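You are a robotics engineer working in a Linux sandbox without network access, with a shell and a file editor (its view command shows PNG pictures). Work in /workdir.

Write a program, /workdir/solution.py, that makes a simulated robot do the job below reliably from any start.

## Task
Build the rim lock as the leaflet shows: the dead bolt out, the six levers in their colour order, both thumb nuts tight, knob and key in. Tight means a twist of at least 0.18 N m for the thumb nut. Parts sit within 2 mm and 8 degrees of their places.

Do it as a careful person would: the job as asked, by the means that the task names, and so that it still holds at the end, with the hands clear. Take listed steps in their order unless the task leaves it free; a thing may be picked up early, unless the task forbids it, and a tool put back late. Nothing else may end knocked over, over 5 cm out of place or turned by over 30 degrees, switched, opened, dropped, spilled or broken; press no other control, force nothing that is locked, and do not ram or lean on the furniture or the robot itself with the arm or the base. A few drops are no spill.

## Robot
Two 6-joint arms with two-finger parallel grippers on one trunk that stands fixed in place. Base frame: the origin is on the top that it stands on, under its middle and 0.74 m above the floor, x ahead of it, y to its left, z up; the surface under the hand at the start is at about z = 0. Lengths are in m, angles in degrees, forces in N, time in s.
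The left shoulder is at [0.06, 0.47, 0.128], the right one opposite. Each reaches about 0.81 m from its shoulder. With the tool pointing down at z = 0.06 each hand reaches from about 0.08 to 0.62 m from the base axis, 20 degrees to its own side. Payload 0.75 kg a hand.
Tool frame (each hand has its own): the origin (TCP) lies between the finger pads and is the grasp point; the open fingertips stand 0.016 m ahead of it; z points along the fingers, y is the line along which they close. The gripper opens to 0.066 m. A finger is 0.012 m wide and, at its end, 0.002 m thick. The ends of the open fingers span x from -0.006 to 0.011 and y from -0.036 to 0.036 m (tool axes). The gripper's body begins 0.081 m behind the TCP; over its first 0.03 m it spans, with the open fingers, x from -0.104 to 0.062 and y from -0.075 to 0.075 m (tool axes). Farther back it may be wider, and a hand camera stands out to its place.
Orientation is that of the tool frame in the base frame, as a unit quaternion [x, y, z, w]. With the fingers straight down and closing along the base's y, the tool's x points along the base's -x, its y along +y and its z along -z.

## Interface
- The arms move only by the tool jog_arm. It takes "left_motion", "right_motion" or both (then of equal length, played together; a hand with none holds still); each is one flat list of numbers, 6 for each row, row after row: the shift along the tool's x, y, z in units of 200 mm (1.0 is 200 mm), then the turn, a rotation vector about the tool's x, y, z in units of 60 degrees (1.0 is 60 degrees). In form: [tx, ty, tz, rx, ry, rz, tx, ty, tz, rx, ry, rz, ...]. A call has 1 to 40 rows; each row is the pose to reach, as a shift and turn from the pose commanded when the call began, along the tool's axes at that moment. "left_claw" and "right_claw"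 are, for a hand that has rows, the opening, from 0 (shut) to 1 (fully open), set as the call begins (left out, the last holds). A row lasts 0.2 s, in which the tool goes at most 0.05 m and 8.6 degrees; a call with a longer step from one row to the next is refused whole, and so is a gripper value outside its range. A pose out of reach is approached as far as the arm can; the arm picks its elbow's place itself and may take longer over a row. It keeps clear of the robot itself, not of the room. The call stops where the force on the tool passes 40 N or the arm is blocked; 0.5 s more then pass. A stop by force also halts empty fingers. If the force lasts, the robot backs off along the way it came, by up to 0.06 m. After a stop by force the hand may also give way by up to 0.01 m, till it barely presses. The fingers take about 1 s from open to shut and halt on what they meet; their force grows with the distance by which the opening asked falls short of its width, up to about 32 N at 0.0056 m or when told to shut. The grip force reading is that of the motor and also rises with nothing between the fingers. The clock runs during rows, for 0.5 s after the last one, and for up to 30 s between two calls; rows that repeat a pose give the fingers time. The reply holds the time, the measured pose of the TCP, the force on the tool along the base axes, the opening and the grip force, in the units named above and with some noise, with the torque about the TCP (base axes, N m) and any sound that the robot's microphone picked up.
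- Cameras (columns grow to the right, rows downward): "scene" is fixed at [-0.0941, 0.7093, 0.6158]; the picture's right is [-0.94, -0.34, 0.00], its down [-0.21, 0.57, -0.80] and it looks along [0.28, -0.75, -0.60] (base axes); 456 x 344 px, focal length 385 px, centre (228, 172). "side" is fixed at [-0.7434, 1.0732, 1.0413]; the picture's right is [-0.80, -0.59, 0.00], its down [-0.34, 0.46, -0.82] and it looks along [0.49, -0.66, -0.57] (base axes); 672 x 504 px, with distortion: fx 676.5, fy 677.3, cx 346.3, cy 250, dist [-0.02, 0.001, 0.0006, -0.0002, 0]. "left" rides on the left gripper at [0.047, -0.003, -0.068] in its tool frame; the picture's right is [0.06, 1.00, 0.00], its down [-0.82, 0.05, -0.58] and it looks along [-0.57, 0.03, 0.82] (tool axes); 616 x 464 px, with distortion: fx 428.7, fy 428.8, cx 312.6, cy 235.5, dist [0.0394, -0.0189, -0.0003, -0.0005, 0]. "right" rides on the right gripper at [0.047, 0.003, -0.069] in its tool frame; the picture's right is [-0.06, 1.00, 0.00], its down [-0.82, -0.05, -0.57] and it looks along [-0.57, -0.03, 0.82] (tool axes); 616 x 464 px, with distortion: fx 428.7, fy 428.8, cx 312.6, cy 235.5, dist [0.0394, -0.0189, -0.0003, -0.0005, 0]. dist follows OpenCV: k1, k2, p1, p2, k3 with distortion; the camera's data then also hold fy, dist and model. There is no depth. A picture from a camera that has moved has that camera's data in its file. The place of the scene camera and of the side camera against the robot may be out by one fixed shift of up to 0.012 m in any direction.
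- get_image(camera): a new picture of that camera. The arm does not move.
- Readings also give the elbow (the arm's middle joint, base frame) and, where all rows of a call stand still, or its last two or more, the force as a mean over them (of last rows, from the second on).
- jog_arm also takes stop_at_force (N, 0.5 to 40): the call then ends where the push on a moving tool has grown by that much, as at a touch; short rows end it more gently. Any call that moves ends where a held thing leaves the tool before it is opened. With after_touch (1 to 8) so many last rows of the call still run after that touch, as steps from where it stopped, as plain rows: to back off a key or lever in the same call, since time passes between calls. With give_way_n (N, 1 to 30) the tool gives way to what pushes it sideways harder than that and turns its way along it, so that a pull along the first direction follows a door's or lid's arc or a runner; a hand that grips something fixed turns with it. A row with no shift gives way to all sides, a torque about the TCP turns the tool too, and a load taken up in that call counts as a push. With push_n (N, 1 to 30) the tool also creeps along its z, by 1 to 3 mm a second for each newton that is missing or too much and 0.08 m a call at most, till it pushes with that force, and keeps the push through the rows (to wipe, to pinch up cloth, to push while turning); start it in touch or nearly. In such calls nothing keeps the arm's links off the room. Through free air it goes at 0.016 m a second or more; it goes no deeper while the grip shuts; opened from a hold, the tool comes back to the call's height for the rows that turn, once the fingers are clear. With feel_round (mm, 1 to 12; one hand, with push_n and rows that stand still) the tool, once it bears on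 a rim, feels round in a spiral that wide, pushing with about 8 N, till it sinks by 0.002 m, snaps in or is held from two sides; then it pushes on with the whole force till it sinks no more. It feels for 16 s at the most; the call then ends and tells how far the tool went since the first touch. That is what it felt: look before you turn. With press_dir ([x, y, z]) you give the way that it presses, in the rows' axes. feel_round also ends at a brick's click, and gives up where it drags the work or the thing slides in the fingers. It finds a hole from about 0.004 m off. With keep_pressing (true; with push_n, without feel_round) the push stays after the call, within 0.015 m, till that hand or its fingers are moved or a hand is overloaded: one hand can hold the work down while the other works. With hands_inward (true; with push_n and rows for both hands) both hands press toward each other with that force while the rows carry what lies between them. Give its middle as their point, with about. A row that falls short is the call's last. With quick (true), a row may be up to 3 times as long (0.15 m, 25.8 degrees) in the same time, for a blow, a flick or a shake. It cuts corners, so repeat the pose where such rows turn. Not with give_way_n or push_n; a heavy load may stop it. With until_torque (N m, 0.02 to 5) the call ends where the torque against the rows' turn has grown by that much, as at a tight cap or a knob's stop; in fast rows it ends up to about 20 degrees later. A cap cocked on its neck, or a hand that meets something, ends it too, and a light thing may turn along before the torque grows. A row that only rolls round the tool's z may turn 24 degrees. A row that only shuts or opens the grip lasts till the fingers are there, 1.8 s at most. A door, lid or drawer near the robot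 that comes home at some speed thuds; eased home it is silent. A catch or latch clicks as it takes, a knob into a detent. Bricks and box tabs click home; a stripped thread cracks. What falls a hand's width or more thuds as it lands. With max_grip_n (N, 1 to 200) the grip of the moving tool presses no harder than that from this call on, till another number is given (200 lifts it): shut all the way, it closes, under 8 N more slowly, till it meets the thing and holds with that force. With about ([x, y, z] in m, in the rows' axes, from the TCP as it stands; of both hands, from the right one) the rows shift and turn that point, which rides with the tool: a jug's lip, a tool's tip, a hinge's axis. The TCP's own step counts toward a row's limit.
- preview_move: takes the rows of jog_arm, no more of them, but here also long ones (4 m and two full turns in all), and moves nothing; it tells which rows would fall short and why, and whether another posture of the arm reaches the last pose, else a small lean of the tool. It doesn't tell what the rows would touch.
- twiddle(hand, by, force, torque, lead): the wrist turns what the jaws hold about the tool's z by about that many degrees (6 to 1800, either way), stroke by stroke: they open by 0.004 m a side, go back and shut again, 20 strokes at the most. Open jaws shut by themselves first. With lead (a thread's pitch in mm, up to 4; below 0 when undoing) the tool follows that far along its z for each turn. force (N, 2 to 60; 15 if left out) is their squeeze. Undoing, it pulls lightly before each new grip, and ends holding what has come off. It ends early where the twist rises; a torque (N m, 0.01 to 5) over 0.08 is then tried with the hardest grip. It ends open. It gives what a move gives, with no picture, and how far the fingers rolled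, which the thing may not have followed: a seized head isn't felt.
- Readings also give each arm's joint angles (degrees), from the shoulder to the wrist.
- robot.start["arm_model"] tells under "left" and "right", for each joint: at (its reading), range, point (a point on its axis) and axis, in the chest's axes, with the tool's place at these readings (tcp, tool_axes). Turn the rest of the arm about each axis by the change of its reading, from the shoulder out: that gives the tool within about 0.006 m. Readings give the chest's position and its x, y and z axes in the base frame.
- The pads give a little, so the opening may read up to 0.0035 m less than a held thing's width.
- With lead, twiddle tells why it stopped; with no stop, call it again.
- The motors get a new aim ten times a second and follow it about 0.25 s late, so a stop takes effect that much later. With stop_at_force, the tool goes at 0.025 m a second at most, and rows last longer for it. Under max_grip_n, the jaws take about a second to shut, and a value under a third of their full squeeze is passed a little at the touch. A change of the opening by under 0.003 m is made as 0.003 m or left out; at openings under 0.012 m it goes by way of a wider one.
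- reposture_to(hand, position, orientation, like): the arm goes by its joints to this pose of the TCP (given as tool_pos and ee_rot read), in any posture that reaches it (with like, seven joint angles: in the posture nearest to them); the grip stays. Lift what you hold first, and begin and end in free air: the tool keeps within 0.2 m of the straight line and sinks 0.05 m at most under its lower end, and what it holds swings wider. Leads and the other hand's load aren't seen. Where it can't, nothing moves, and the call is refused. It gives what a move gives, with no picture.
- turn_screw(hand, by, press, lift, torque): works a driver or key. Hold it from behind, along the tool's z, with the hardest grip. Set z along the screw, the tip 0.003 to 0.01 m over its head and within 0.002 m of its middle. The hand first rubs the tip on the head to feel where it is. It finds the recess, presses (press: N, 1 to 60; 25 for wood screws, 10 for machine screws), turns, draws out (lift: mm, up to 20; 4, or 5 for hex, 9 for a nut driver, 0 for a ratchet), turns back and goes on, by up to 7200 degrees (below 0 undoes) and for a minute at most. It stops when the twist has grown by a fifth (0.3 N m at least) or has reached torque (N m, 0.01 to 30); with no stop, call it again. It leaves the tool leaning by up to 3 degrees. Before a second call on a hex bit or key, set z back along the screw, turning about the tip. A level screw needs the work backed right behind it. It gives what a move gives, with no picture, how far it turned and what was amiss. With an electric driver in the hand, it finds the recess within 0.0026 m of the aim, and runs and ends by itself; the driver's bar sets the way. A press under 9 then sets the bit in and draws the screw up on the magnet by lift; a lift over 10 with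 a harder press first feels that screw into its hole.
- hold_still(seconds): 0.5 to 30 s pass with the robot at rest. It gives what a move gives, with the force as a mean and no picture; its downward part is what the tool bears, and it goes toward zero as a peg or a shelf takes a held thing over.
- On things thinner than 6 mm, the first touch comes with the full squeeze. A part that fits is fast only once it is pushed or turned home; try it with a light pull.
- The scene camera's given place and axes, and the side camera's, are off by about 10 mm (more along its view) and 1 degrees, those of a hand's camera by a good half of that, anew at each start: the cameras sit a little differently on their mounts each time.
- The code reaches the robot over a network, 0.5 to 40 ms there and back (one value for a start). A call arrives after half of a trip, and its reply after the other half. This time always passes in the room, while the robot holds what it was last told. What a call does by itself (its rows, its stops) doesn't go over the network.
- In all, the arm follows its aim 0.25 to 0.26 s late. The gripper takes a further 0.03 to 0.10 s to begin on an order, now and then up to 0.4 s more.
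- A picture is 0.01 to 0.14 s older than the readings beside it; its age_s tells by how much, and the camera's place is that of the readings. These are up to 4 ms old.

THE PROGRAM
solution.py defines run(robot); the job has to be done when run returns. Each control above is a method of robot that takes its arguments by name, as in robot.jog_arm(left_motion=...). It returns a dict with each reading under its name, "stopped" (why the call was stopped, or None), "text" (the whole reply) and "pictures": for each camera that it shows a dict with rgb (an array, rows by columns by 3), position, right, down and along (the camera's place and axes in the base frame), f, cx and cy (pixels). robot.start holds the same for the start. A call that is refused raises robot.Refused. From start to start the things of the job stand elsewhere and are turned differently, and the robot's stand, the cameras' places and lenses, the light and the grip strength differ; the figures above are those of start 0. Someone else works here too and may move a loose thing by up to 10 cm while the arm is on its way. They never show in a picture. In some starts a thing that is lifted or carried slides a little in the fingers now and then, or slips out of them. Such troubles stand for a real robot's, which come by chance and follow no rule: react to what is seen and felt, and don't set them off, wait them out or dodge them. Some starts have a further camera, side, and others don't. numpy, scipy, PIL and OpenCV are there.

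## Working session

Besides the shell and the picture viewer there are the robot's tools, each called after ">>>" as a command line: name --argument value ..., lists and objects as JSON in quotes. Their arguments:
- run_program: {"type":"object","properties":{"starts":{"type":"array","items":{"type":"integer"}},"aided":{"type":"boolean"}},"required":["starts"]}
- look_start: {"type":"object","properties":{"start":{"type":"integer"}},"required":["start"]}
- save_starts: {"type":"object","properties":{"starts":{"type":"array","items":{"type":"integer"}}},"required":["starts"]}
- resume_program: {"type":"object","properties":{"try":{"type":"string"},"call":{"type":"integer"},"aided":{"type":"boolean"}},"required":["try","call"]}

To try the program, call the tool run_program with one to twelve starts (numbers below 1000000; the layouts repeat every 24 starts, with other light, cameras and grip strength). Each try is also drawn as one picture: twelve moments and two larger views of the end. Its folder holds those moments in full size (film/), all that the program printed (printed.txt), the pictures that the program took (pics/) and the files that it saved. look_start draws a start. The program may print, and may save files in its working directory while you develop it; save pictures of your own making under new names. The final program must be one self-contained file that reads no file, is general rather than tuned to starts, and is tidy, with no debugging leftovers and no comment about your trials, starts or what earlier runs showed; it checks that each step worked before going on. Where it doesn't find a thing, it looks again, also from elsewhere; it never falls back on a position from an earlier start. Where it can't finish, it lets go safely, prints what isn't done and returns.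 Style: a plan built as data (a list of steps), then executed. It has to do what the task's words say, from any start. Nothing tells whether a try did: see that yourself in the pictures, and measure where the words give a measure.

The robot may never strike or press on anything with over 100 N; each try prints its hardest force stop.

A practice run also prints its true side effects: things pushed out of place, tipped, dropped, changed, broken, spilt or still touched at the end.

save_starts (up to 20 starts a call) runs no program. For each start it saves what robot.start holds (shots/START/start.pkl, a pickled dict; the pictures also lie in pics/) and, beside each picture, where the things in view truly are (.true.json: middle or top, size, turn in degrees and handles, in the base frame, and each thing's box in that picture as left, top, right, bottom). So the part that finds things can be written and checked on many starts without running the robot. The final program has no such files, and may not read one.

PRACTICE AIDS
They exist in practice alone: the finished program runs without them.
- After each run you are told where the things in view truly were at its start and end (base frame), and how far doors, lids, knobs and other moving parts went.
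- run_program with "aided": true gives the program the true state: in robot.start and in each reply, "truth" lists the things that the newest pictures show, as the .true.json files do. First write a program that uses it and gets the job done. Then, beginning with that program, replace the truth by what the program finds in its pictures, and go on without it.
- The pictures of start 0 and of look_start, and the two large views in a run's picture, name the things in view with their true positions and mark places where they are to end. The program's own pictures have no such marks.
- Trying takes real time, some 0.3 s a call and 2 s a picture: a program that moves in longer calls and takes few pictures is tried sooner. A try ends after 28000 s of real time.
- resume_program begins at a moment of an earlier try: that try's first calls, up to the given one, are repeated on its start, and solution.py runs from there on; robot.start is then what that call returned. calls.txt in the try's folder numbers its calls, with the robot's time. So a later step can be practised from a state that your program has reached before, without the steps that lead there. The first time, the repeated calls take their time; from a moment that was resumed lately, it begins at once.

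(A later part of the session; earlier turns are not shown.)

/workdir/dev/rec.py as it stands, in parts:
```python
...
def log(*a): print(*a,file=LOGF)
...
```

View /workdir/tmp/a.png

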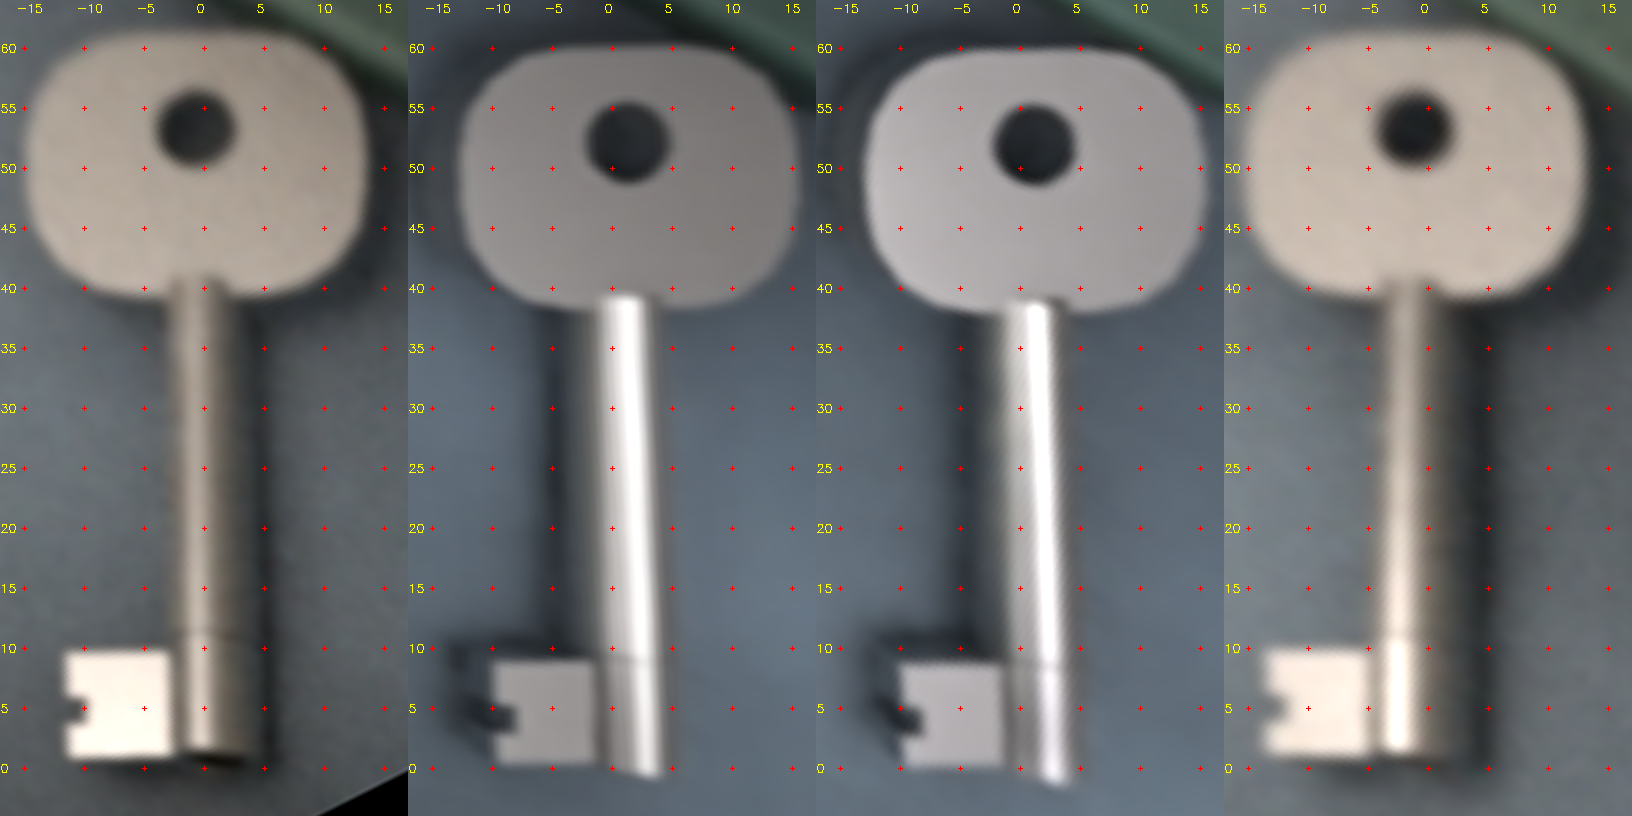

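```bash
cd /workdir && cat > dev/ins.py <<'E'
import glob,re,sys
name=sys.argv[1]
for f in sorted(glob.glob(f'/workdir/runs/{sys.argv[2]}_*/log.txt')):
    on=False;out=[]
    for l in open(f):
        if l.startswith('===='): on=re.match(r'==== step \d+ '+name+' call',l)
        if not on: continue
        v=lambda i:[float(x) for x in re.findall(r'-?\d+\.\d*',l.split('[')[i].split(']')[0])]
        if 'in hand' in l: a=v(2);out.append(f'\n   hand x{a[0]:.1f} z{a[2]:.1f} p{a[4]:.1f}:')
        if '] over' in l or ' lower ' in l: a=v(2);out.append(f'({a[0]:.1f},{a[1]:.1f}|{-a[2]:.1f})')
        if '] move' in l: out.append(l.split("'")[1][0] if "'" in l else '-')
    if out: print(f.split('/')[-2],''.join(out))
E
python3 dev/ins.py key '02[1-6]'
```

```text
021_start0 r
   hand x0.2 z-0.3 p0.0:(0.7,0.0|20.5)(-0.4,0.1|17.0)(0.3,0.2|16.9)(0.3,0.2|16.9)(0.7,0.9|11.6)(0.1,0.9|4.1)(0.3,1.0|0.3)
023_start4 r
   hand x0.3 z-1.1 p0.4:(-0.2,0.5|18.6)(0.9,0.0|17.3)(1.5,-0.2|17.3)(1.4,0.1|17.2)(1.6,-0.1|17.2)(1.2,-0.6|17.1)(0.3,-0.0|17.2)
   hand x0.2 z-0.4 p0.1:(0.7,-0.1|20.1)(1.6,0.1|18.8)(1.1,-0.2|17.6)(1.0,-0.1|17.6)(1.0,-0.1|17.6)(1.4,-0.0|17.5)(0.7,0.1|17.6)(-0.1,0.7|15.6)(0.1,0.9|14.6)(-0.2,0.8|12.0)(0.2,0.9|7.6)(0.5,0.9|7.7)(0.5,0.9|7.7)(0.2,1.0|4.7)(-0.1,0.8|2.0)(-0.2,0.9|2.0)
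025_start1 r
   hand x0.2 z-0.5 p-0.3:(-0.6,0.2|20.2)(0.1,0.2|18.0)(0.6,0.2|18.0)(0.6,0.3|18.0)(1.0,0.3|17.7)(-0.4,0.2|17.8)(0.8,0.8|12.8)(0.5,0.6|10.2)(0.1,0.9|4.7)(0.3,0.9|1.9)(0.3,1.0|1.9)
025_start13 r
   hand x0.1 z-0.4 p-0.0:(0.4,-0.3|20.4)(1.1,-0.1|20.0)(-0.4,-0.6|17.6)(-0.1,-0.6|17.5)(-0.0,-0.6|17.5)(1.6,-0.5|17.4)(0.9,-0.3|17.2)(0.2,-0.4|16.1)(-0.0,0.2|13.5)(0.3,-0.0|11.1)(-0.6,0.3|4.0)(0.1,-0.1|2.0)(0.1,-0.1|2.0)
025_start16 l
   hand x-0.5 z1.8 p0.1:(0.3,0.5|19.6)(-0.0,0.4|15.8)(-0.4,0.6|12.2)(0.0,0.5|7.5)(-0.1,0.9|0.6)
025_start6 r
   hand x0.1 z-0.6 p-2.4:(-0.5,-0.6|18.3)(1.4,0.3|17.2)(1.4,0.4|17.2)(1.5,0.3|17.3)(1.9,0.1|17.4)(1.6,0.1|17.4)(0.6,0.3|17.1)
   hand x0.1 z-0.2 p2.4:(-0.4,-0.0|20.4)(-0.4,-0.2|17.6)(0.4,-0.4|16.2)(0.6,-0.5|16.2)(0.8,-0.5|16.2)(0.7,-0.4|16.0)(0.7,-0.4|16.0)(1.1,-0.9|16.1)
   hand x0.0 z-0.3 p-0.1:(-0.1,0.1|19.3)(-0.5,-0.3|17.1)(-0.3,-0.3|17.0)(0.3,-0.1|17.3)(0.9,-0.1|17.1)(0.8,-0.1|17.0)(0.4,0.1|17.0)
   hand x0.0 z-0.3 p-0.1:(0.5,-0.4|21.4)(0.2,-0.3|19.7)(0.0,-0.3|17.5)(0.4,-0.2|17.5)(0.6,-0.3|17.5)(0.4,-0.3|17.5)(0.5,-0.1|17.4)(-0.4,0.7|15.4)(-0.7,0.9|11.8)(-0.1,0.5|5.8)(-0.5,0.5|1.8)(-0.6,0.6|1.9)
025_start8 r
   hand x0.1 z-0.7 p-0.1:(-0.4,-0.7|18.2)(1.1,-0.7|17.5)(0.9,-0.8|17.5)(1.1,0.2|17.6)(0.8,1.5|17.6)(1.2,1.9|17.5)
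   hand x-0.3 z-0.0 p-3.1:(1.0,0.5|18.9)(1.1,0.2|17.7)(0.7,0.3|17.7)(0.6,0.3|17.7)(1.2,0.1|17.6)(0.3,0.4|17.6)(-0.1,0.8|17.5)
   hand x0.0 z-0.2 p-0.1:(-0.8,0.6|19.0)(0.7,-0.1|17.9)(-0.2,0.3|17.8)(-0.1,0.2|17.8)(1.3,-0.2|17.7)(0.6,-0.1|17.4)(-0.8,-1.3|14.1)(-0.3,-0.9|11.1)(-0.2,-1.7|5.0)(0.3,-1.6|2.2)(0.1,-1.6|2.1)
026_start12 r
   hand x0.5 z-0.6 p-0.1:(-0.2,0.2|20.9)(0.8,0.6|18.3)(0.3,0.6|17.5)(0.0,0.6|17.5)(1.2,0.3|17.5)(-0.2,0.1|17.3)(0.3,-0.7|17.4)(0.8,0.8|17.4)(2.9,-0.2|17.3)(0.3,-1.5|17.1)(0.1,1.9|17.2)(0.8,0.3|17.1)
   hand x-0.0 z-0.5 p0.1:(-0.8,0.3|18.4)(0.7,-0.5|17.7)(1.0,-0.5|17.6)(-0.7,0.1|17.6)(0.7,-0.5|17.4)(2.1,-1.2|17.4)(1.1,1.2|17.4)(1.9,0.4|17.3)(1.2,-2.0|17.3)(1.1,1.7|17.3)(1.3,-0.2|17.1)
   hand x0.0 z-0.5 p0.3:(0.4,-0.1|20.8)(0.9,-0.4|17.8)(1.0,-0.4|17.8)(0.7,-0.3|17.8)(1.3,0.2|17.9)(2.0,-0.6|18.2)(0.5,-1.2|17.7)(0.6,0.9|17.8)(2.2,-1.1|17.6)(2.1,-1.6|17.6)(-0.0,1.4|17.4)(-0.5,1.3|15.4)(-0.8,1.1|12.1)(-0.5,0.8|6.7)(-0.5,0.9|2.0)(-0.4,0.9|2.0)
026_start17 r
   hand x0.2 z-0.6 p-0.2:(-0.3,0.3|18.5)(0.3,-0.3|17.7)(1.3,-0.2|17.6)(1.3,-0.2|17.6)(2.1,-0.6|17.8)(1.6,-1.2|17.5)(0.7,0.8|17.6)(1.4,-0.3|17.6)(1.5,-1.7|17.4)(0.6,1.9|17.2)(1.5,0.2|17.4)
   hand x-0.5 z-0.0 p-3.3:(1.6,0.4|20.8)(-0.2,-0.6|19.2)(-0.7,-0.4|17.4)(-0.1,-0.5|17.5)(-0.1,-0.5|17.4)(0.5,-0.9|17.5)(0.5,-0.2|17.5)(2.4,-1.2|17.6)(0.8,0.6|17.8)(0.6,-0.0|17.4)(1.6,-1.2|17.4)(1.1,1.2|17.6)(1.9,-0.0|17.3)
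   hand x-2.0 z-1.5 p-33.7:
   hand x-0.8 z0.6 p-2.9:(0.6,-0.8|19.9)(0.5,-1.0|16.2)(-1.2,0.1|11.9)(-0.7,-0.1|5.4)(0.5,-1.0|1.1)(-0.1,-0.8|0.6)
026_start19 r
   hand x0.6 z-0.2 p0.3:(0.2,0.4|20.0)(-1.2,0.1|17.1)(-0.3,-0.2|17.2)(-0.6,-0.1|17.2)(0.4,0.1|17.1)(0.1,0.1|17.1)(-0.4,-0.5|17.0)(-0.7,0.8|17.1)(-0.8,0.7|10.3)(-0.7,0.8|4.8)(-0.6,0.9|1.5)(-0.3,0.8|1.5)
026_start20 r
   hand x0.4 z-0.8 p0.7:(0.7,-0.5|20.0)(-0.8,0.1|18.6)(-0.6,-0.1|17.9)(-0.6,-0.1|17.9)(-0.2,-0.4|17.8)(0.0,0.0|18.0)(-0.7,-1.1|17.7)(-0.0,0.8|18.0)(0.0,0.1|17.7)(0.2,-2.2|17.8)(0.1,1.4|17.7)(-0.9,-0.2|17.7)
   hand x-0.6 z0.5 p-0.4:(0.6,-0.5|21.2)(-1.9,-0.2|18.0)(-0.5,-0.4|17.1)(0.1,-0.4|17.0)(0.2,-0.2|16.9)(-0.2,0.1|16.8)(0.0,-0.2|16.9)(0.2,1.3|17.0)(-0.3,0.9|13.2)(-0.0,1.0|10.0)(-0.7,0.6|3.4)(-0.7,0.5|1.5)(-0.7,0.5|1.5)
026_start22 l
   hand x-0.7 z0.4 p-0.3:(-0.4,-0.4|20.3)(0.8,-0.1|16.8)(0.7,-0.1|16.7)(0.7,-0.1|16.7)(1.2,-0.1|16.7)(0.8,0.2|16.7)(1.2,1.0|16.7)(1.2,-1.1|16.6)(0.8,0.1|16.5)(0.4,1.6|11.6)(0.6,0.5|6.5)(1.1,0.6|6.5)(1.2,0.7|6.5)(0.6,0.4|1.6)(0.5,0.3|1.0)
026_start3 r
   hand x-0.0 z-0.2 p0.1:(-0.5,-0.2|19.6)(-0.6,-0.1|17.3)(-0.1,-0.1|17.3)(-0.1,-0.1|17.4)(1.0,-0.5|17.4)(-0.2,0.2|17.3)(1.0,-0.9|17.3)(-0.9,1.4|12.4)(-0.2,0.1|7.9)(0.0,0.6|3.3)(-0.1,0.5|1.8)(-0.0,0.4|1.9)
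```

```bash
cd /workdir && python3 dev/ins.py follower '02[1-6]' | cut -c1-260; python3 dev/ins.py latch '02[1-6]' | cut -c1-300
```

```text
021_start0 r
   hand x0.1 z0.4 p-0.2:(0.0,0.1|20.8)(0.4,-0.3|17.6)(0.5,-0.0|13.3)(-0.1,0.0|9.7)(0.6,0.3|2.8)(0.6,0.2|2.6)(0.5,0.1|2.6)(0.9,-0.9|2.8)(1.6,-2.1|2.6)(1.6,-2.6|2.6)
   hand x0.0 z-0.0 p0.1:(-0.3,0.2|21.4)(-0.7,0.4|20.0)(-0.0,-0.0|18.6)(0.8,0.2|16.0)(0.1,0.3|14.2)(0.8,-0.5|13.2)(0.1,-0.1|9.5)(1.1,0.0|3.8)(1.0,-0.1|2.9)(1.4,-0.1|2.9)(1.5,-1.1|2.7)(1.3,-1.3|0.8)(0.4,-0.5|0.6)
022_start0 r
   hand x-0.1 z0.1 p0.0:(0.4,-0.0|18.8)(0.0,0.4|17.2)(-0.5,-0.2|15.0)(-1.0,-0.0|12.9)(0.2,0.3|12.1)(-1.2,0.7|9.1)(-0.7,0.5|4.5)(0.3,0.5|3.3)(-0.6,-0.0|3.1)
022_start1 r
   hand x0.2 z-0.2 p0.1:(0.5,-0.4|18.7)(-0.9,0.0|15.8)(-1.5,0.2|13.5)(-0.6,-0.2|10.3)(-0.3,0.5|6.0)(0.2,0.3|6.0)(0.2,0.2|6.0)(0.4,-1.1|5.7)(-0.1,-1.3|5.7)(0.8,-2.2|5.7)
   hand x0.0 z-0.1 p1.5:(-0.1,-0.1|20.2)(-0.1,0.2|17.4)(1.4,-0.2|15.2)(-1.0,0.4|12.2)(1.1,-0.2|7.9)(-0.9,0.1|2.8)(0.1,-0.1|0.5)
022_start6 ------
023_start4 r
   hand x-0.2 z0.3 p0.4:(0.9,0.5|19.8)(-1.4,1.1|12.9)(-0.0,0.8|8.0)(-0.6,-0.2|4.9)(-0.4,-0.3|4.9)(0.8,0.0|2.2)(0.8,0.0|2.2)(1.0,-0.0|2.1)(1.2,-0.3|2.2)(0.6,-0.0|2.1)(0.8,0.3|2.0)
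   hand x0.1 z-0.1 p-4.5:(0.1,1.2|20.2)(-0.2,0.6|17.3)(-0.6,0.7|12.8)(-1.1,0.4|9.4)(-1.9,1.0|2.2)(0.7,0.6|2.2)(0.7,0.5|2.2)(0.2,0.1|-0.4)
025_start1 r
   hand x0.1 z-0.2 p0.1:(0.5,-0.2|19.0)(0.4,-0.1|16.3)(0.9,0.1|14.6)(-0.2,-0.3|11.0)(-0.9,0.3|4.9)(0.9,-0.2|4.7)(1.1,-0.3|2.5)(1.2,-0.2|2.5)(1.2,-0.2|2.5)(1.9,-0.6|2.3)(1.6,-0.6|2.4)(0.6,-0.7|2.3)
   hand x-0.0 z-0.1 p0.4:(1.7,0.1|20.8)(1.2,-0.1|18.9)(-0.8,-0.5|15.7)(-0.5,0.5|12.7)(1.7,-0.1|8.8)(0.3,0.1|5.2)(0.1,0.6|3.8)(1.5,0.7|2.6)(1.6,-0.9|2.7)(1.2,-0.9|2.7)(2.4,-0.9|2.6)(1.6,-0.4|2.6)(0.8,-2.1|2.4)
   hand x0.0 z-0.1 p-0.4:(2.6,-1.6|20.3)(0.0,-0.3|18.1)(-1.0,0.2|14.4)(-0.5,0.2|11.4)(1.0,-0.2|7.0)(1.1,0.1|5.7)(0.8,0.1|4.8)(2.0,0.0|2.7)(1.9,-0.2|2.7)(0.9,-0.4|2.5)(0.1,-0.3|-0.3)
025_start13 r
   hand x0.1 z-0.3 p0.1:(0.2,0.7|21.0)(-0.0,0.3|18.3)(-0.5,0.3|16.6)(-1.3,-0.3|12.9)(-0.2,-0.5|10.8)(0.1,-0.4|5.2)(-0.6,0.2|2.7)(0.1,0.2|2.4)(0.1,0.1|2.4)(0.6,-0.4|-0.2)
025_start16 -
   hand x0.1 z-0.3 p-0.2:(1.7,0.5|2.4)l-
   hand x0.1 z0.2 p0.3:(-0.1,1.1|0.3)(0.1,1.0|-0.5)-
   hand x-0.1 z0.0 p-0.1:(0.3,0.7|1.4)(2.3,0.3|-1.7)r
   hand x-0.3 z-0.1 p0.1:(1.5,-1.3|20.7)(-1.2,-0.2|18.8)(-0.2,-0.3|17.0)(0.4,-0.3|12.8)(-0.3,-0.5|9.8)(-0.3,-0.7|5.7)(-0.4,-0.8|5.7)(-1.4,-0.8|5.5)(-1.3,0.1|5.6)(-0.8,-1.0|5.4)(-1.2,-0.5|5.4)
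   hand x0.0 z0.0 p-4.2:(0.4,-0.7|21.0)(0.3,-0.6|18.3)(-0.5,0.5|16.8)(0.9,0.4|11.7)(-0.1,0.6|7.3)(-0.5,0.3|5.6)(0.1,0.2|5.6)(-0.7,-0.2|5.6)(-0.5,-1.4|5.2)(-0.3,-2.6|4.8)(-0.4,-2.6|4.8)(-1.6,-2.4|4.7)(-1.3,-1.8|4.7)(-1.3,-2.3|3.9)
   hand x0.0 z-0.1 p-6.7:
   hand x-0.0 z0.0 p-0.1:(1.1,-1.0|20.0)(1.4,-0.0|15.1)(0.5,0.2|13.0)(0.5,0.4|9.4)(1.1,0.0|5.8)(0.2,-0.6|5.5)(-0.4,-0.6|5.5)(-0.7,-0.4|5.3)(-0.3,-0.2|5.1)(-0.5,-1.5|5.1)(-0.6,-1.5|5.0)(-1.0,-0.9|4.8)(-1.1,-1.6|4.3)(-0.8,-2.3|3.4)
   hand x-0.1 z-0.5 p-16.7:
   hand x0.2 z-0.2 p1.4:(0.8,-0.1|19.8)(-0.7,0.8|19.5)(1.2,0.1|16.1)(-0.9,0.4|15.6)(-0.5,0.4|13.8)(-0.2,0.7|12.5)(-0.7,0.8|8.1)(-0.7,0.8|8.1)(-0.8,0.9|8.1)(0.4,0.9|8.2)(0.1,0.7|7.2)(-0.6,0.4|6.9)(-0.5,0.0|6.8)(0.0,-0.6|6.4)(-1.0,-0.9|6.6)(-1.2,-0.5|6.5)
   hand x0.3 z-0.4 p-4.3:(0.1,-0.0|4.9)(0.7,0.6|1.3)(0.3,0.5|-1.3)r
   hand x0.2 z0.2 p0.6:(0.2,-0.4|20.4)(0.5,0.4|17.7)(0.6,0.3|16.9)(-0.5,0.4|15.5)(-0.1,0.4|13.9)(-0.4,0.4|13.4)(0.5,0.3|9.0)(-0.3,-0.7|6.1)(-0.3,-0.7|6.1)(-0.3,-0.7|6.1)(-1.6,-0.2|6.0)(-1.0,-0.8|5.8)(1.6,0.8|4.3)(0.5,-0.8|2.5)(-0.2,-0.2|2.5)(-0.6,-0.2|2.5)(0.3
025_start6 -
   hand x-0.3 z0.1 p-0.4:(0.2,0.5|2.7)(-0.5,-0.3|2.3)-
   hand x0.2 z-0.0 p0.2:(1.1,1.2|3.3)(0.6,1.1|0.7)(-0.5,1.6|-0.0)l
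   hand x-0.3 z0.2 p0.6:(0.6,-0.7|21.4)(0.7,0.2|17.5)(0.8,-0.0|14.8)(0.4,-0.1|12.2)(-0.7,-0.4|6.5)(0.1,-0.3|3.2)(0.4,-0.9|2.1)(0.1,-0.8|2.3)(0.1,-0.8|2.3)(-1.3,-0.8|2.2)(-0.8,-0.4|2.1)(-0.6,0.1|-0.2)
025_start8 -
   hand x-1.3 z1.1 p-1.5:(-0.9,0.8|2.0)(-1.0,1.5|-0.1)(-1.6,1.5|-0.6)-
   hand x0.3 z-0.4 p-0.6:(1.0,0.6|1.2)(1.2,0.8|0.5)-
   hand x0.2 z0.0 p-0.6:(0.1,0.5|1.6)(0.1,0.4|1.2)-
   hand x0.4 z-0.1 p-0.3:(1.5,-0.3|1.3)(1.7,0.0|0.9)-
   hand x-0.5 z-0.2 p0.0:(0.1,1.3|1.7)(0.1,1.5|0.6)(0.0,1.4|0.6)r
   hand x0.0 z-0.3 p0.2:(0.8,-0.6|19.3)(-0.2,-0.1|16.6)(0.3,0.1|14.9)(-0.1,0.2|13.1)(-0.9,0.6|9.9)(0.2,-0.1|5.5)(-1.1,0.4|2.9)(1.2,-0.9|2.5)(0.2,-0.7|2.3)(0.4,-0.3|-0.3)
026_start12 -
   hand x-0.1 z-0.4 p-0.4:(0.4,1.2|0.3)(-0.3,1.5|0.1)l
   hand x0.3 z-0.2 p0.1:(0.5,-0.7|19.7)(-0.4,-0.5|15.2)(0.7,0.5|9.7)(-0.6,0.3|2.4)(-1.2,-0.2|2.4)(-1.4,-0.1|2.4)(-1.0,0.0|2.2)(-0.4,0.1|-0.2)
026_start17 r
   hand x0.4 z-0.1 p-1.0:(0.8,-0.4|20.2)(0.4,0.4|16.3)(0.3,-0.3|13.5)(-0.4,0.5|9.9)(-1.1,0.6|3.0)(0.1,0.5|0.3)
026_start19 r
   hand x0.3 z-0.5 p-0.4:(-0.3,0.6|20.4)(-0.9,0.2|15.8)(0.3,0.5|11.6)(-1.1,-0.1|3.4)(0.0,-0.1|-0.1)
026_start20 r
   hand x-0.1 z0.0 p0.1:(0.3,-0.2|20.2)(-1.6,0.7|14.2)(0.9,-0.1|12.0)(1.6,-0.3|7.5)(-1.4,0.7|3.2)(0.5,-0.2|0.5)
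026_start22 l
   hand x-0.0 z0.1 p0.4:(-0.6,0.6|21.0)(-0.3,-0.2|16.5)(0.8,-0.3|13.1)(-0.1,0.3|9.4)(-0.4,-0.4|2.5)(0.6,0.1|0.4)
026_start3 rr
   hand x-0.2 z0.1 p0.1:(-0.6,0.7|19.9)(0.9,-0.9|19.9)(-0.4,-0.1|16.6)(0.2,-0.3|14.1)(0.2,-0.2|11.2)(-0.1,0.4|5.8)(-0.9,-0.2|4.3)(0.9,-0.8|2.3)(0.3,-0.4|2.3)(0.1,-0.1|1.6)(0.2,-0.2|-0.2)
022_start0 r
   hand x-0.0 z0.0 p-0.0:(0.1,0.2|24.9)(1.6,-0.4|22.4)(1.7,-0.4|22.1)(1.8,-0.3|22.1)(1.7,-1.7|22.3)(2.0,-0.7|21.9)(2.0,0.7|20.3)(-0.6,-0.2|16.0)(1.7,0.2|11.0)(1.4,-0.2|9.2)
022_start1 r
   hand x-0.2 z0.3 p-0.2:(-0.7,0.0|27.2)(-1.4,-0.8|23.4)(-0.8,-0.8|21.8)(-0.5,-0.8|21.4)(0.1,-0.8|21.1)(1.6,-1.5|20.8)(1.4,-0.9|19.9)(0.6,0.2|17.1)(0.5,0.0|11.3)(0.3,0.1|10.0)
022_start16 l
   hand x-0.2 z0.9 p-0.7:
022_start6 r
   hand x0.3 z-0.3 p0.1:
   hand x0.0 z-0.0 p0.0:(0.1,1.7|1.9)(-0.2,1.6|-0.1)(-0.2,1.6|-0.1)r
   hand x-0.2 z-0.3 p0.5:(0.1,-0.7|25.5)(0.8,-0.5|24.8)(-0.9,0.4|21.2)(0.2,0.2|19.4)(0.5,-0.0|18.5)(-0.1,-0.0|14.8)(0.2,0.1|11.0)(0.1,-0.2|8.7)
023_start16 ll
   hand x0.1 z-0.3 p0.0:(0.2,0.1|26.4)(-1.1,0.1|21.9)(-0.0,-0.1|17.5)(1.5,-0.1|11.7)(-0.8,-0.1|8.7)
023_start4 r
   hand x-0.5 z0.3 p-0.5:(-0.7,-0.2|27.1)(1.6,-1.2|26.8)(0.8,-0.8|23.7)(0.9,-1.0|21.9)(1.5,-0.9|21.3)(1.6,-1.1|21.1)(2.0,-1.4|21.0)(0.7,-0.4|18.4)(-0.0,-0.3|12.8)(0.1,-0.1|9.9)
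025_start1 r
   hand x-0.2 z1.9 p2.7:(-0.5,0.0|26.7)(0.5,-0.1|23.4)(1.2,-0.3|23.0)(1.0,-0.2|22.2)(2.2,-0.6|20.8)(2.2,-0.5|20.6)(2.2,-0.6|20.7)(2.5,-0.5|20.1)(3.2,-0.3|19.5)(1.7,0.1|19.4)
   hand x3.0 z-0.1 p6.8:
   hand x-3.2 z-0.7 p3.4:(-1.0,-0.2|25.9)(-0.6,0.2|21.9)(-0.1,0.3|19.9)(-0.1,0.3|17.5)(-0.9,0.3|11.8)(0.6,-0.4|12.0)
025_start13 r
   hand x-0.1 z0.9 p-0.5:(-0.8,-0.4|25.5)(-0.6,0.2|22.5)(-0.9,0.1|21.4)(-0.2,-0.0|21.0)(0.2,0.1|20.8)(0.4,-0.3|20.8)(0.9,-0.1|20.5)(0.5,-0.6|19.4)(0.5,-0.6|19.4)(0.4,-0.6|19.0)(0.4,-0.3|17.3)(2.3,-0.8|14.9)(2.1,-0.3|13.4)(0.9,0.2|13.4)
025_start16 l
   hand x0.3 z-0.3 p-0.0:(-0.4,-0.4|24.7)(-0.3,-0.1|21.8)(-0.2,0.2|19.0)(-0.7,0.3|14.5)(0.1,-0.4|12.2)
025_start6 r
   hand x-0.3 z-0.5 p-0.1:(-0.4,0.1|26.4)(0.1,0.2|23.5)(0.2,-0.3|22.4)(-0.7,0.3|18.3)(0.4,0.1|11.8)
025_start8 rr
   hand x0.5 z-0.3 p0.3:(-1.1,0.4|24.0)(-0.4,0.3|20.0)(-0.8,0.1|16.1)(-0.2,0.2|11.7)
026_start12 r
   hand x-0.2 z-0.2 p-0.1:(-0.7,-0.5|25.3)(1.1,-0.8|22.9)(0.7,-0.3|22.8)(1.0,-0.5|22.4)(-0.4,0.1|18.0)(-0.2,-0.5|10.9)
026_start17 r
   hand x-0.3 z-0.0 p-0.3:(0.9,-0.1|26.9)(1.0,-0.1|23.9)(-0.3,0.3|20.3)(1.2,-0.1|17.9)(0.8,-0.2|12.5)
026_start19 r
   hand x0.1 z-0.2 p0.1:(-0.6,0.5|27.2)(-0.3,0.2|24.2)(-0.2,-0.1|21.7)(0.0,-0.3|20.3)(0.3,-0.4|18.8)(0.1,0.4|15.7)(-0.3,0.1|8.7)
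026_start20 r
   hand x-0.0 z-0.3 p0.1:(-0.1,-0.5|24.8)(0.5,-0.9|22.9)(1.4,-0.6|21.1)(2.9,-0.8|19.6)(2.9,-0.8|19.5)(3.1,-0.6|19.1)(3.2,-0.7|18.9)(3.4,-0.8|17.5)(3.7,-0.6|16.8)(3.4,-0.5|17.0)(3.6,-0.5|16.4)(1.5,-0.5|17.0)(3.5,-1.0|16.1)(2.5,-0.6|16.4)(2.9,-0.1|15.1)(2.7,-0.1|14.8)
026_start22 l
   hand x-0.1 z0.2 p-0.3:(0.2,0.2|25.4)(-0.8,0.2|21.3)(-1.2,0.2|18.3)(0.2,0.4|11.7)(-0.9,-0.2|10.5)
026_start3 r
   hand x-0.0 z-0.1 p-0.1:(0.1,-0.3|26.2)(-0.6,-0.2|23.4)(-0.5,0.5|19.9)(-0.5,-0.0|15.4)(-0.2,0.1|9.1)
```

```bash
cd /workdir && python3 dev/ins.py 'dead bolt' '02[1-6]' | cut -c1-260; cat > dev/bias.py <<'E'
import glob,re,sys,numpy as np,collections
np.set_printoptions(precision=2,suppress=True)
E={'dead bolt':21,'lever':6,'key bush':17,'packing washer':3.5,'latch':19.5,'latch spring':4.5,'follower':5,'cover':10,'thumb nut':8,'key':15,'knob':30}
R=collections.defaultdict(list);S=collections.defaultdict(list)
for f in sorted(glob.glob(f'/workdir/runs/{sys.argv[1]}_*/log.txt')):
    cur=[]
    for l in open(f):
        m=re.match(r'==== step \d+ (.*) call',l)
        if m: name='lever' if 'lever' in m[1] else m[1];cur=[]
        v=lambda i:[float(x) for x in re.findall(r'-?\d+\.\d*',l.split('[')[i].split(']')[0])]
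        if '] over' in l: cur=[]
        if ' lower ' in l and -v(2)[2]<E[name]: cur.append(v(2))
        if '] seated' in l and cur: R[name].append(np.r_[np.mean(cur,0)[[0,1,5]],-cur[-1][2]]);S[name].append(v(2));cur=[]
for n in R: print(f'{n:15}',len(R[n]),'miss x y yaw, end',np.mean(R[n],0),np.std(R[n],0),'| seated',np.mean(S[n],0),np.std(S[n],0))
E
python3 dev/bias.py '02[1-6]'
```

```text
022_start0 r
   hand x-0.0 z0.2 p-0.1:(0.2,0.3|24.1)(2.2,-0.4|22.6)(2.2,-0.4|22.6)(2.4,-0.4|22.0)(0.9,-0.5|20.1)(0.5,-0.1|17.4)(1.4,0.1|12.8)(0.3,0.1|9.1)(2.2,-0.4|5.2)(1.4,-0.3|2.5)(1.6,-0.3|2.5)
022_start1 r
   hand x-0.2 z0.1 p-0.1:(-0.0,0.0|24.0)(0.7,-0.6|22.7)(0.9,-0.6|22.5)(0.9,-0.6|22.3)(0.0,0.1|20.9)(-0.2,-0.1|19.1)(-0.2,-0.1|17.1)(1.1,-0.3|12.2)(0.8,0.1|7.2)(0.9,0.1|2.8)(-0.0,-0.2|0.4)
022_start13 r
   hand x-0.2 z0.3 p-0.2:(-0.1,-0.8|26.9)(-0.9,0.2|23.6)(-0.2,-0.0|20.9)(-0.2,0.1|18.8)(-0.6,-0.1|14.9)(-0.7,0.1|8.9)(0.3,-0.1|2.3)(-0.8,-0.1|1.4)
022_start16 l
   hand x-0.7 z0.5 p-0.1:(0.6,0.2|26.2)(-0.8,0.0|21.9)(-0.8,-0.2|18.1)(-1.0,-0.1|10.7)(-0.5,-0.1|3.5)(0.9,-0.0|1.3)
022_start4 r
   hand x-0.3 z0.7 p-0.1:(-0.7,-0.1|26.4)(-0.2,-0.2|23.4)(-0.4,-0.5|22.5)(0.0,-0.4|21.9)(-0.5,-0.0|18.0)(-0.7,0.4|11.6)(0.3,0.5|5.4)(0.5,0.5|-0.1)
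022_start6 r
   hand x-0.6 z1.1 p-0.2:(0.1,-0.6|27.4)(-0.2,-0.6|24.7)(0.7,-0.9|22.9)(0.8,-0.9|22.4)(0.8,-0.9|22.2)(-1.3,0.2|18.1)(-0.2,-0.3|11.2)(-0.6,-0.1|6.4)(0.3,-0.1|0.5)
023_start16 l
   hand x-0.4 z0.7 p-0.1:(-0.2,-0.3|25.5)(-0.1,-0.5|22.4)(-0.2,-0.5|20.2)(-1.1,-0.3|15.4)(-0.7,-0.3|7.8)(-1.1,-0.4|1.3)(0.5,-0.1|0.2)
023_start4 r
   hand x-0.2 z0.8 p-0.6:(-0.6,-0.2|26.2)(-0.7,0.6|22.8)(-1.0,0.7|22.5)(-0.5,-0.3|18.5)(-0.8,-0.1|14.9)(-0.7,0.2|7.9)(-0.8,0.5|2.5)(-0.9,0.3|0.3)
follower        15 miss x y yaw, end [-0.03 -0.04  0.2   0.23] [0.55 0.33 0.36 0.83] | seated [-0.24  0.11  0.09 -0.2   0.26 -0.73] [0.58 0.2  0.25 0.77 0.53 0.81]
cover           15 miss x y yaw, end [-0.11 -0.15 -0.02  0.08] [0.44 0.24 0.09 0.79] | seated [-0.34 -0.09  0.12  0.48  0.05  0.02] [0.48 0.31 0.85 0.45 0.12 0.22]
thumb nut       4 miss x y yaw, end [-0.53 -0.39 -0.05  5.29] [0.8  0.43 0.06 0.84] | seated [ 0.04 -0.04  0.71 -0.01 -0.89 -0.36] [0.28 0.14 0.46 1.67 1.73 0.36]
key             12 miss x y yaw, end [-0.09  0.52 -0.02  1.56] [0.41 0.62 0.1  0.57] | seated [ 0.46 -0.23  0.37  0.27 -0.08  0.37] [0.18 0.23 0.18 0.26 0.3  0.33]
knob            11 miss x y yaw, end [-0.21  0.03 -0.45  0.51] [0.34 0.19 1.1  0.5 ] | seated [ 1.08 -0.29  0.78 -0.15 -0.2   0.76] [0.71 0.43 0.44 0.13 0.2  0.65]
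dead bolt       8 miss x y yaw, end [-0.12 -0.04 -0.01  0.8 ] [0.58 0.19 0.07 0.8 ] | seated [-0.25  0.07  0.25 -0.04 -0.04 -0.02] [0.84 0.14 0.46 0.04 0.03 0.11]
lever           43 miss x y yaw, end [ 0.02  0.26 -0.03  1.26] [0.51 0.36 0.11 0.86] | seated [ 0.17 -0.2   0.22  0.19  0.38  0.1 ] [0.58 0.34 0.16 0.34 0.22 0.64]
key bush        17 miss x y yaw, end [0.04 0.07 0.47 0.98] [0.41 0.25 0.68 2.43] | seated [ 0.13 -0.24 -0.18 -1.16  0.08 -0.07] [0.27 0.27 0.62 1.65 1.   0.3 ]
packing washer  3 miss x y yaw, end [-0.02 -0.04  0.17  0.1 ] [0.25 0.05 0.49 0.54] | seated [-0.23  0.07 -0.21 -0.08  0.07  0.09] [0.08 0.06 0.17 0.85 0.49 0.12]
latch           16 miss x y yaw, end [ 0.29 -0.06 -0.06 10.88] [0.87 0.2  0.13 1.79] | seated [-0.48 -0.05 -0.52  0.02  0.41  0.1 ] [0.77 0.5  0.9  0.25 0.71 0.69]
latch spring    5 miss x y yaw, end [-0.22 -0.05  0.11  0.23] [0.33 0.21 0.95 0.45] | seated [ 1.01  0.13 -0.16 -0.02  0.2   0.7 ] [0.55 0.32 0.11 0.04 1.06 1.65]
```

```bash
cd /workdir && for a in "22 8 10" "19 8 10" "3 13 14" "12 8 10" "12 13 14"; do set -- $a; echo "--- $a"; sed -n "/==== step $2 /,/==== step $3 /p" runs/026_start$1/log.txt | cut -c1-140 | grep -v "before grip\|after grip\|\] -\|False False" | awk '!/  lower/ || NR%3==0'; done; grep "====" runs/026_start12/log.txt
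```

```text
--- 22 8 10
==== step 8 key bush call 69 cpu 39 real 182
[76 p31] inspect key bush 2 0.86 [-83.07 -20.63  -1.21   1.67   0.85   6.64]
[76 p31] move ('left', np.float64(5.9), 27.9, 1, 19.9, 7, 10, 10)
[79 p31] SNAG there is no free way for the left hand
[86 p33] inspect key bush 2 0.84 [-83.05 -20.28  -1.53   1.37   1.07   5.69]
[86 p33] move ('left', np.float64(6.6), 27.9, 1, 19.9, 7, 10, 10)
[89 p33] SNAG there is no free way for the left hand
[96 p35] inspect key bush 2 0.84 [-82.98 -20.43  -1.42   1.39   1.08   0.78]
[96 p35] move ('right', np.float64(8.5), 27.9, 2, 19.9, 3, 30, 30)
[100 p36] key bush 0.74 72 [-0.09 -0.74 -1.73 -0.05  0.   -0.12]
[112 p37] in hand 0.64 0.76 0.76 62 [-0.89  0.04  2.3  -2.28 11.21 -0.78]
[112 p37] case 0.83 330 [-0.18  0.18 -0.07 -0.09 -0.08  0.07]
[115 p38] in hand 0.82 0.83 0.82 50 [ 0.95 -0.04 -1.37 -0.4  -1.33  0.07]
[115 p38] case 0.69 352 [ 0.38 -0.16  0.02  0.08  0.01 -0.06]
[118 p39] in hand 0.62 0.66 0.62 58 [-0.65 -0.09  0.72  0.04  0.81  0.08]
[118 p39] case 0.81 315 [-0.25  0.21  0.01 -0.03 -0.09  0.  ]
[121 p40] in hand 0.79 0.81 0.79 50 [ 0.71  0.03 -0.89 -0.38 -0.82  0.04]
[121 p40] case 0.74 324 [0.22 0.02 0.07 0.05 0.01 0.01]
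[124 p40] over [ -0.44   0.39 -21.48   0.65   0.18   0.29] 11 20
[126 p40]   lower 0 [ -0.08  -0.55 -13.32   0.72   0.36   1.36] [1.7 5.  0.9]
[131 p41] case 0.7 649 [-0.35 -0.22  0.01 -0.08 -0.03 -0.13]
[131 p41] key bush 0.57 72 [ 0.13  0.28  0.01 -0.69 -0.03 -0.01]
[131 p41] seated [ 0.13  0.33  0.01 -0.69 -0.03 -0.01] 0.7
  truth key bush [0.147, 0.008, 0.016] 141.0 0
==== step 10 latch call 131 cpu 152 real 448
--- 19 8 10
==== step 8 key bush call 65 cpu 45 real 187
[73 p29] inspect key bush 2 0.85 [ 155.39 -387.25   -0.04   -1.82    0.04   -1.86]
[73 p29] move ('right', np.float64(3.2), 27.9, 0, 19.9, 1.5, 20, 20)
[77 p30] key bush 0.72 72 [ 0.61  0.57 -2.55 -0.    0.01 -0.  ]
[92 p31] in hand 0.79 0.8 0.79 52 [ 0.4  -0.01 -1.39  0.08 -0.69  0.03]
[92 p31] case 0.68 502 [ 0.1  -0.76 -0.4  -0.05 -0.01  0.16]
[95 p31] over [  0.87   0.03 -21.73  -0.4   -0.04  -0.6 ] 1.5 20
[97 p31]   lower 0 [  0.35   0.1  -14.37  -0.64  -0.16   0.3 ] [ 1.2  0.9 -0.3]
[103 p32] case 0.73 775 [-0.16  0.59  0.11 -0.09 -0.1  -0.24]
[103 p32] key bush 0.64 67 [ 0.18 -0.88 -0.14  0.87  0.16 -0.05]
[105 p33] case 0.64 1128 [-0.84 -0.51  0.52 -0.12  0.09  0.06]
[105 p33] key bush 0.72 34 [ 0.03 -0.33 -0.25 -0.12  1.37  0.27]
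[105 p33] SNAG the key bush does not sit right
[110 p34] case 0.64 1185 [-0.27  0.1   0.35 -0.16  0.11 -0.04]
[110 p34] key bush 0.68 55 [ 0.25 -0.63  0.18  1.7   1.77  0.28]
[115 p36] inspect key bush 2 0.75 [149.7  -10.28  10.95   0.38   2.22  -0.98]
[115 p36] move ('left', np.float64(1.8), 27.9, 0, 19.9, 1.5, 12, 10)
[118 p37] key bush 0.71 64 [-0.91 -0.74 -1.82  0.08 -0.04  0.15]
[134 p38] in hand 0.71 0.72 0.71 61 [ 0.4   0.31 -0.39  0.84 -1.    0.2 ]
[134 p38] case 0.72 522 [ 1.15 -0.43  0.01 -0.29 -0.07  0.01]
[136 p39] in hand 0.62 0.61 0.62 60 [ 0.56 -0.05 -1.02 -0.38 -1.95 -0.28]
[136 p39] case 0.75 394 [ 0.39 -0.17 -0.04 -0.26 -0.23 -0.02]
[141 p39] over [ -0.12   0.22 -21.52  -2.12   0.2    1.4 ] 1.5 19
[142 p39]   lower 0 [  0.43   0.15 -20.65  -2.1    0.18   1.58] [ 0.7 -1.3  0.9]
[145 p39]   lower 0 [ 0.9   0.42 -7.22 -2.12  0.12  1.08] [-1.2  1.   1. ]
[150 p40] case 0.72 549 [-0.4   0.29 -0.11 -0.02  0.06 -0.11]
[150 p40] key bush 0.68 66 [-0.05  0.04 -1.26 -1.43  0.85  0.1 ]
[150 p40] seated [ 0.01  0.14 -1.26 -1.43  0.85  0.1 ] 0.84
  truth key bush [0.154, -0.008, 0.016] 9.0 0
==== step 10 latch call 150 cpu 63 real 315
--- 3 13 14
==== step 13 follower call 127 cpu 46 real 261
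[132 p39] inspect follower 2 0.75 [279.47 -54.53   1.83   0.23  -0.07 -71.83]
[132 p39] move ('right', np.float64(0.5), 30.5, 0, 22.5, 0, 0, 0)
[136 p40] follower 0.02 222 [ 0.   -0.37 -0.02 -0.01 -0.03  0.13]
[136 p40] SNAG the follower is not where it was
[144 p42] inspect follower 2 0.73 [342.72 -21.53   3.44  -0.19   0.2  -80.27]
[144 p42] move ('right', np.float64(0.5), 30.5, 0, 22.5, 0, 0, 0)
[148 p43] follower 0.78 225 [-0.26  0.87  0.21  0.12  0.11  0.54]
[156 p44] in hand 0.76 0.76 0.76 147 [-0.18 -0.09  0.05 -0.08  0.14  0.09]
[156 p44] case 0.69 568 [ 0.1   0.11  0.11 -0.   -0.01 -0.01]
[156 p44] latch 0.74 513 [ 0.12 -0.02  0.26 -0.04 -0.08  0.03]
[157 p44] over [ -0.55   0.7  -19.94   0.55   0.38   0.12] 0 22
[160 p44]   lower 0 [  0.17  -0.31 -14.11   0.29   0.15  -0.02] [-1.1 -3.3  1.1]
[163 p44]   lower 0 [-0.94 -0.17 -4.26  0.32  0.52 -0.07] [-1.7 -4.2 -0.7]
[166 p44]   lower 1 [ 0.13 -0.14 -1.61  0.17 -0.17  0.03] [-1.4 -2.2  0.6]
[172 p45] case 0.68 624 [-0.15 -0.25 -0.33 -0.03 -0.08 -0.01]
[172 p45] follower 0.82 213 [ 0.32  0.07 -0.01 -0.26  0.03 -0.78]
[172 p45] seated [ 0.33  0.16 -0.01 -0.26  0.03 -0.78] 1.0
==== step 14 latch call 172 cpu 56 real 330
--- 12 8 10
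==== step 8 key bush call 65 cpu 64 real 201
[72 p29] inspect key bush 2 0.83 [ 250.94 -145.95    6.17   86.53   28.05   16.95]
[72 p29] move None
[72 p29] aside ('right', np.float64(9.8), 27.9, 0, 19.9, 0, 24, 37)
[77 p30] key bush 0.75 65 [-0.71 -0.07  0.08 -0.    0.76 -2.22]
[85 p31] in hand 0.64 0.81 0.81 49 [ 3.71 -0.01 -6.16  0.2  -1.43 -0.01]
[85 p31] set down [310.    60.81   3.27 -21.78 -22.24 -89.2 ] 28.0 1.5 35.39
[90 p31]   lower 0 [-0.98  1.49 -2.28  0.56  0.18  1.83] [1.7 0.9 4.1]
[99 p33] inspect key bush 2 0.88 [312.02  64.24   1.33  -0.5   -1.77   6.34]
[99 p33] move ('left', np.float64(0.7), 27.9, 0, 19.9, 0, 0, 0)
[102 p34] key bush 0.9 108 [-0.01  0.53  1.07 -0.7  -0.22  0.27]
[110 p35] in hand 0.84 0.84 0.84 65 [-0.34  0.06  0.35  0.2  -0.02  0.02]
[110 p35] case 0.7 361 [-0.34  0.71 -0.13  0.09  0.05  0.14]
[111 p35] over [ -0.33  -0.51 -22.02   0.21  -0.15   0.19] 1.5 20
[114 p35]   lower 0 [-0.21  0.17 -7.98  0.04  1.24 -0.06] [ 0.3 -2.7  0.4]
[119 p36] case 0.66 660 [-0.3  -0.31  0.18  0.07  0.08 -0.14]
[119 p36] key bush 0.72 102 [-0.05 -0.1  -0.23 -2.14  1.59 -0.33]
[119 p36] seated [ 0.07  0.06 -0.23 -2.14  1.59 -0.33] 0.92
  truth key bush [0.153, -0.007, 0.016] 43.0 0
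==== step 10 latch call 119 cpu 88 real 315
--- 12 13 14
==== step 13 follower call 148 cpu 90 real 349
[154 p42] inspect follower 2 0.72 [ -20.14 -155.58    8.73   71.19  -64.31  -58.12]
[154 p42] move None
[154 p42] aside ('right', np.float64(7.6), 30.5, 0, 22.5, 0, 51, 32)
[157 p43] follower 0.77 210 [-0.27  0.05  0.39 -0.42 -0.04  0.16]
[164 p44] in hand 0.87 0.87 0.87 78 [-0.07 -0.2  -0.44 -0.52 -0.42  0.44]
[164 p44] set down [306.35  60.53   3.23  -0.23  12.41 177.44] 8.0 0 33.11
[169 p44]   lower 0 [-0.35  1.49 -0.06  0.51  0.79  1.21] [1.8 1.6 3.7]
[177 p46] inspect follower 2 0.72 [307.49  59.26   3.89  -0.48   0.27 171.61]
[177 p46] move ('left', np.float64(0.5), 30.5, 0, 22.5, 0, 0, 0)
[180 p47] follower 0.85 224 [ 0.32 -0.26  1.09  0.2  -0.03  0.12]
[192 p48] in hand 0.74 0.74 0.74 149 [ 0.32 -0.1  -0.16  1.26  0.1   0.24]
[192 p48] case 0.64 413 [-0.04  0.78  0.28 -0.02 -0.02  0.04]
[192 p48] latch 0.77 407 [ 0.39  0.05  0.3  -0.22  0.02  0.23]
[197 p48] over [  0.54  -0.66 -19.72   0.59   1.81  -0.01] 0 22
[199 p48]   lower 0 [ 0.74  0.48 -9.7   1.08  1.5  -0.18] [-0.2 -0.1  0.9]
[202 p48]   lower 1 [-1.45 -0.15 -2.36  1.08  1.78 -0.14] [ 0.8 -2.7  7.8]
[210 p49] case 0.67 464 [-0.07 -0.21  0.14  0.03 -0.05  0.07]
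[210 p49] follower 0.85 189 [ 0.01 -0.11  0.    0.31  0.1  -0.02]
[210 p49] seated [ 0.03 -0.16  0.01  0.31  0.1  -0.02] 1.0
==== step 14 latch call 210 cpu 120 real 476
==== step 8 key bush call 65 cpu 64 real 201
==== step 10 latch call 119 cpu 88 real 315
==== step 11 latch call 146 cpu 89 real 347
==== step 13 follower call 148 cpu 90 real 349
==== step 14 latch call 210 cpu 120 real 476
==== step 16 cover call 212 cpu 121 real 478
==== step 17 thumb nut call 243 cpu 122 real 515
==== step 18 thumb nut call 270 cpu 124 real 561
==== step 19 key call 303 cpu 126 real 609
==== step 20 knob call 398 cpu 128 real 959
==== step 21 call 518
```

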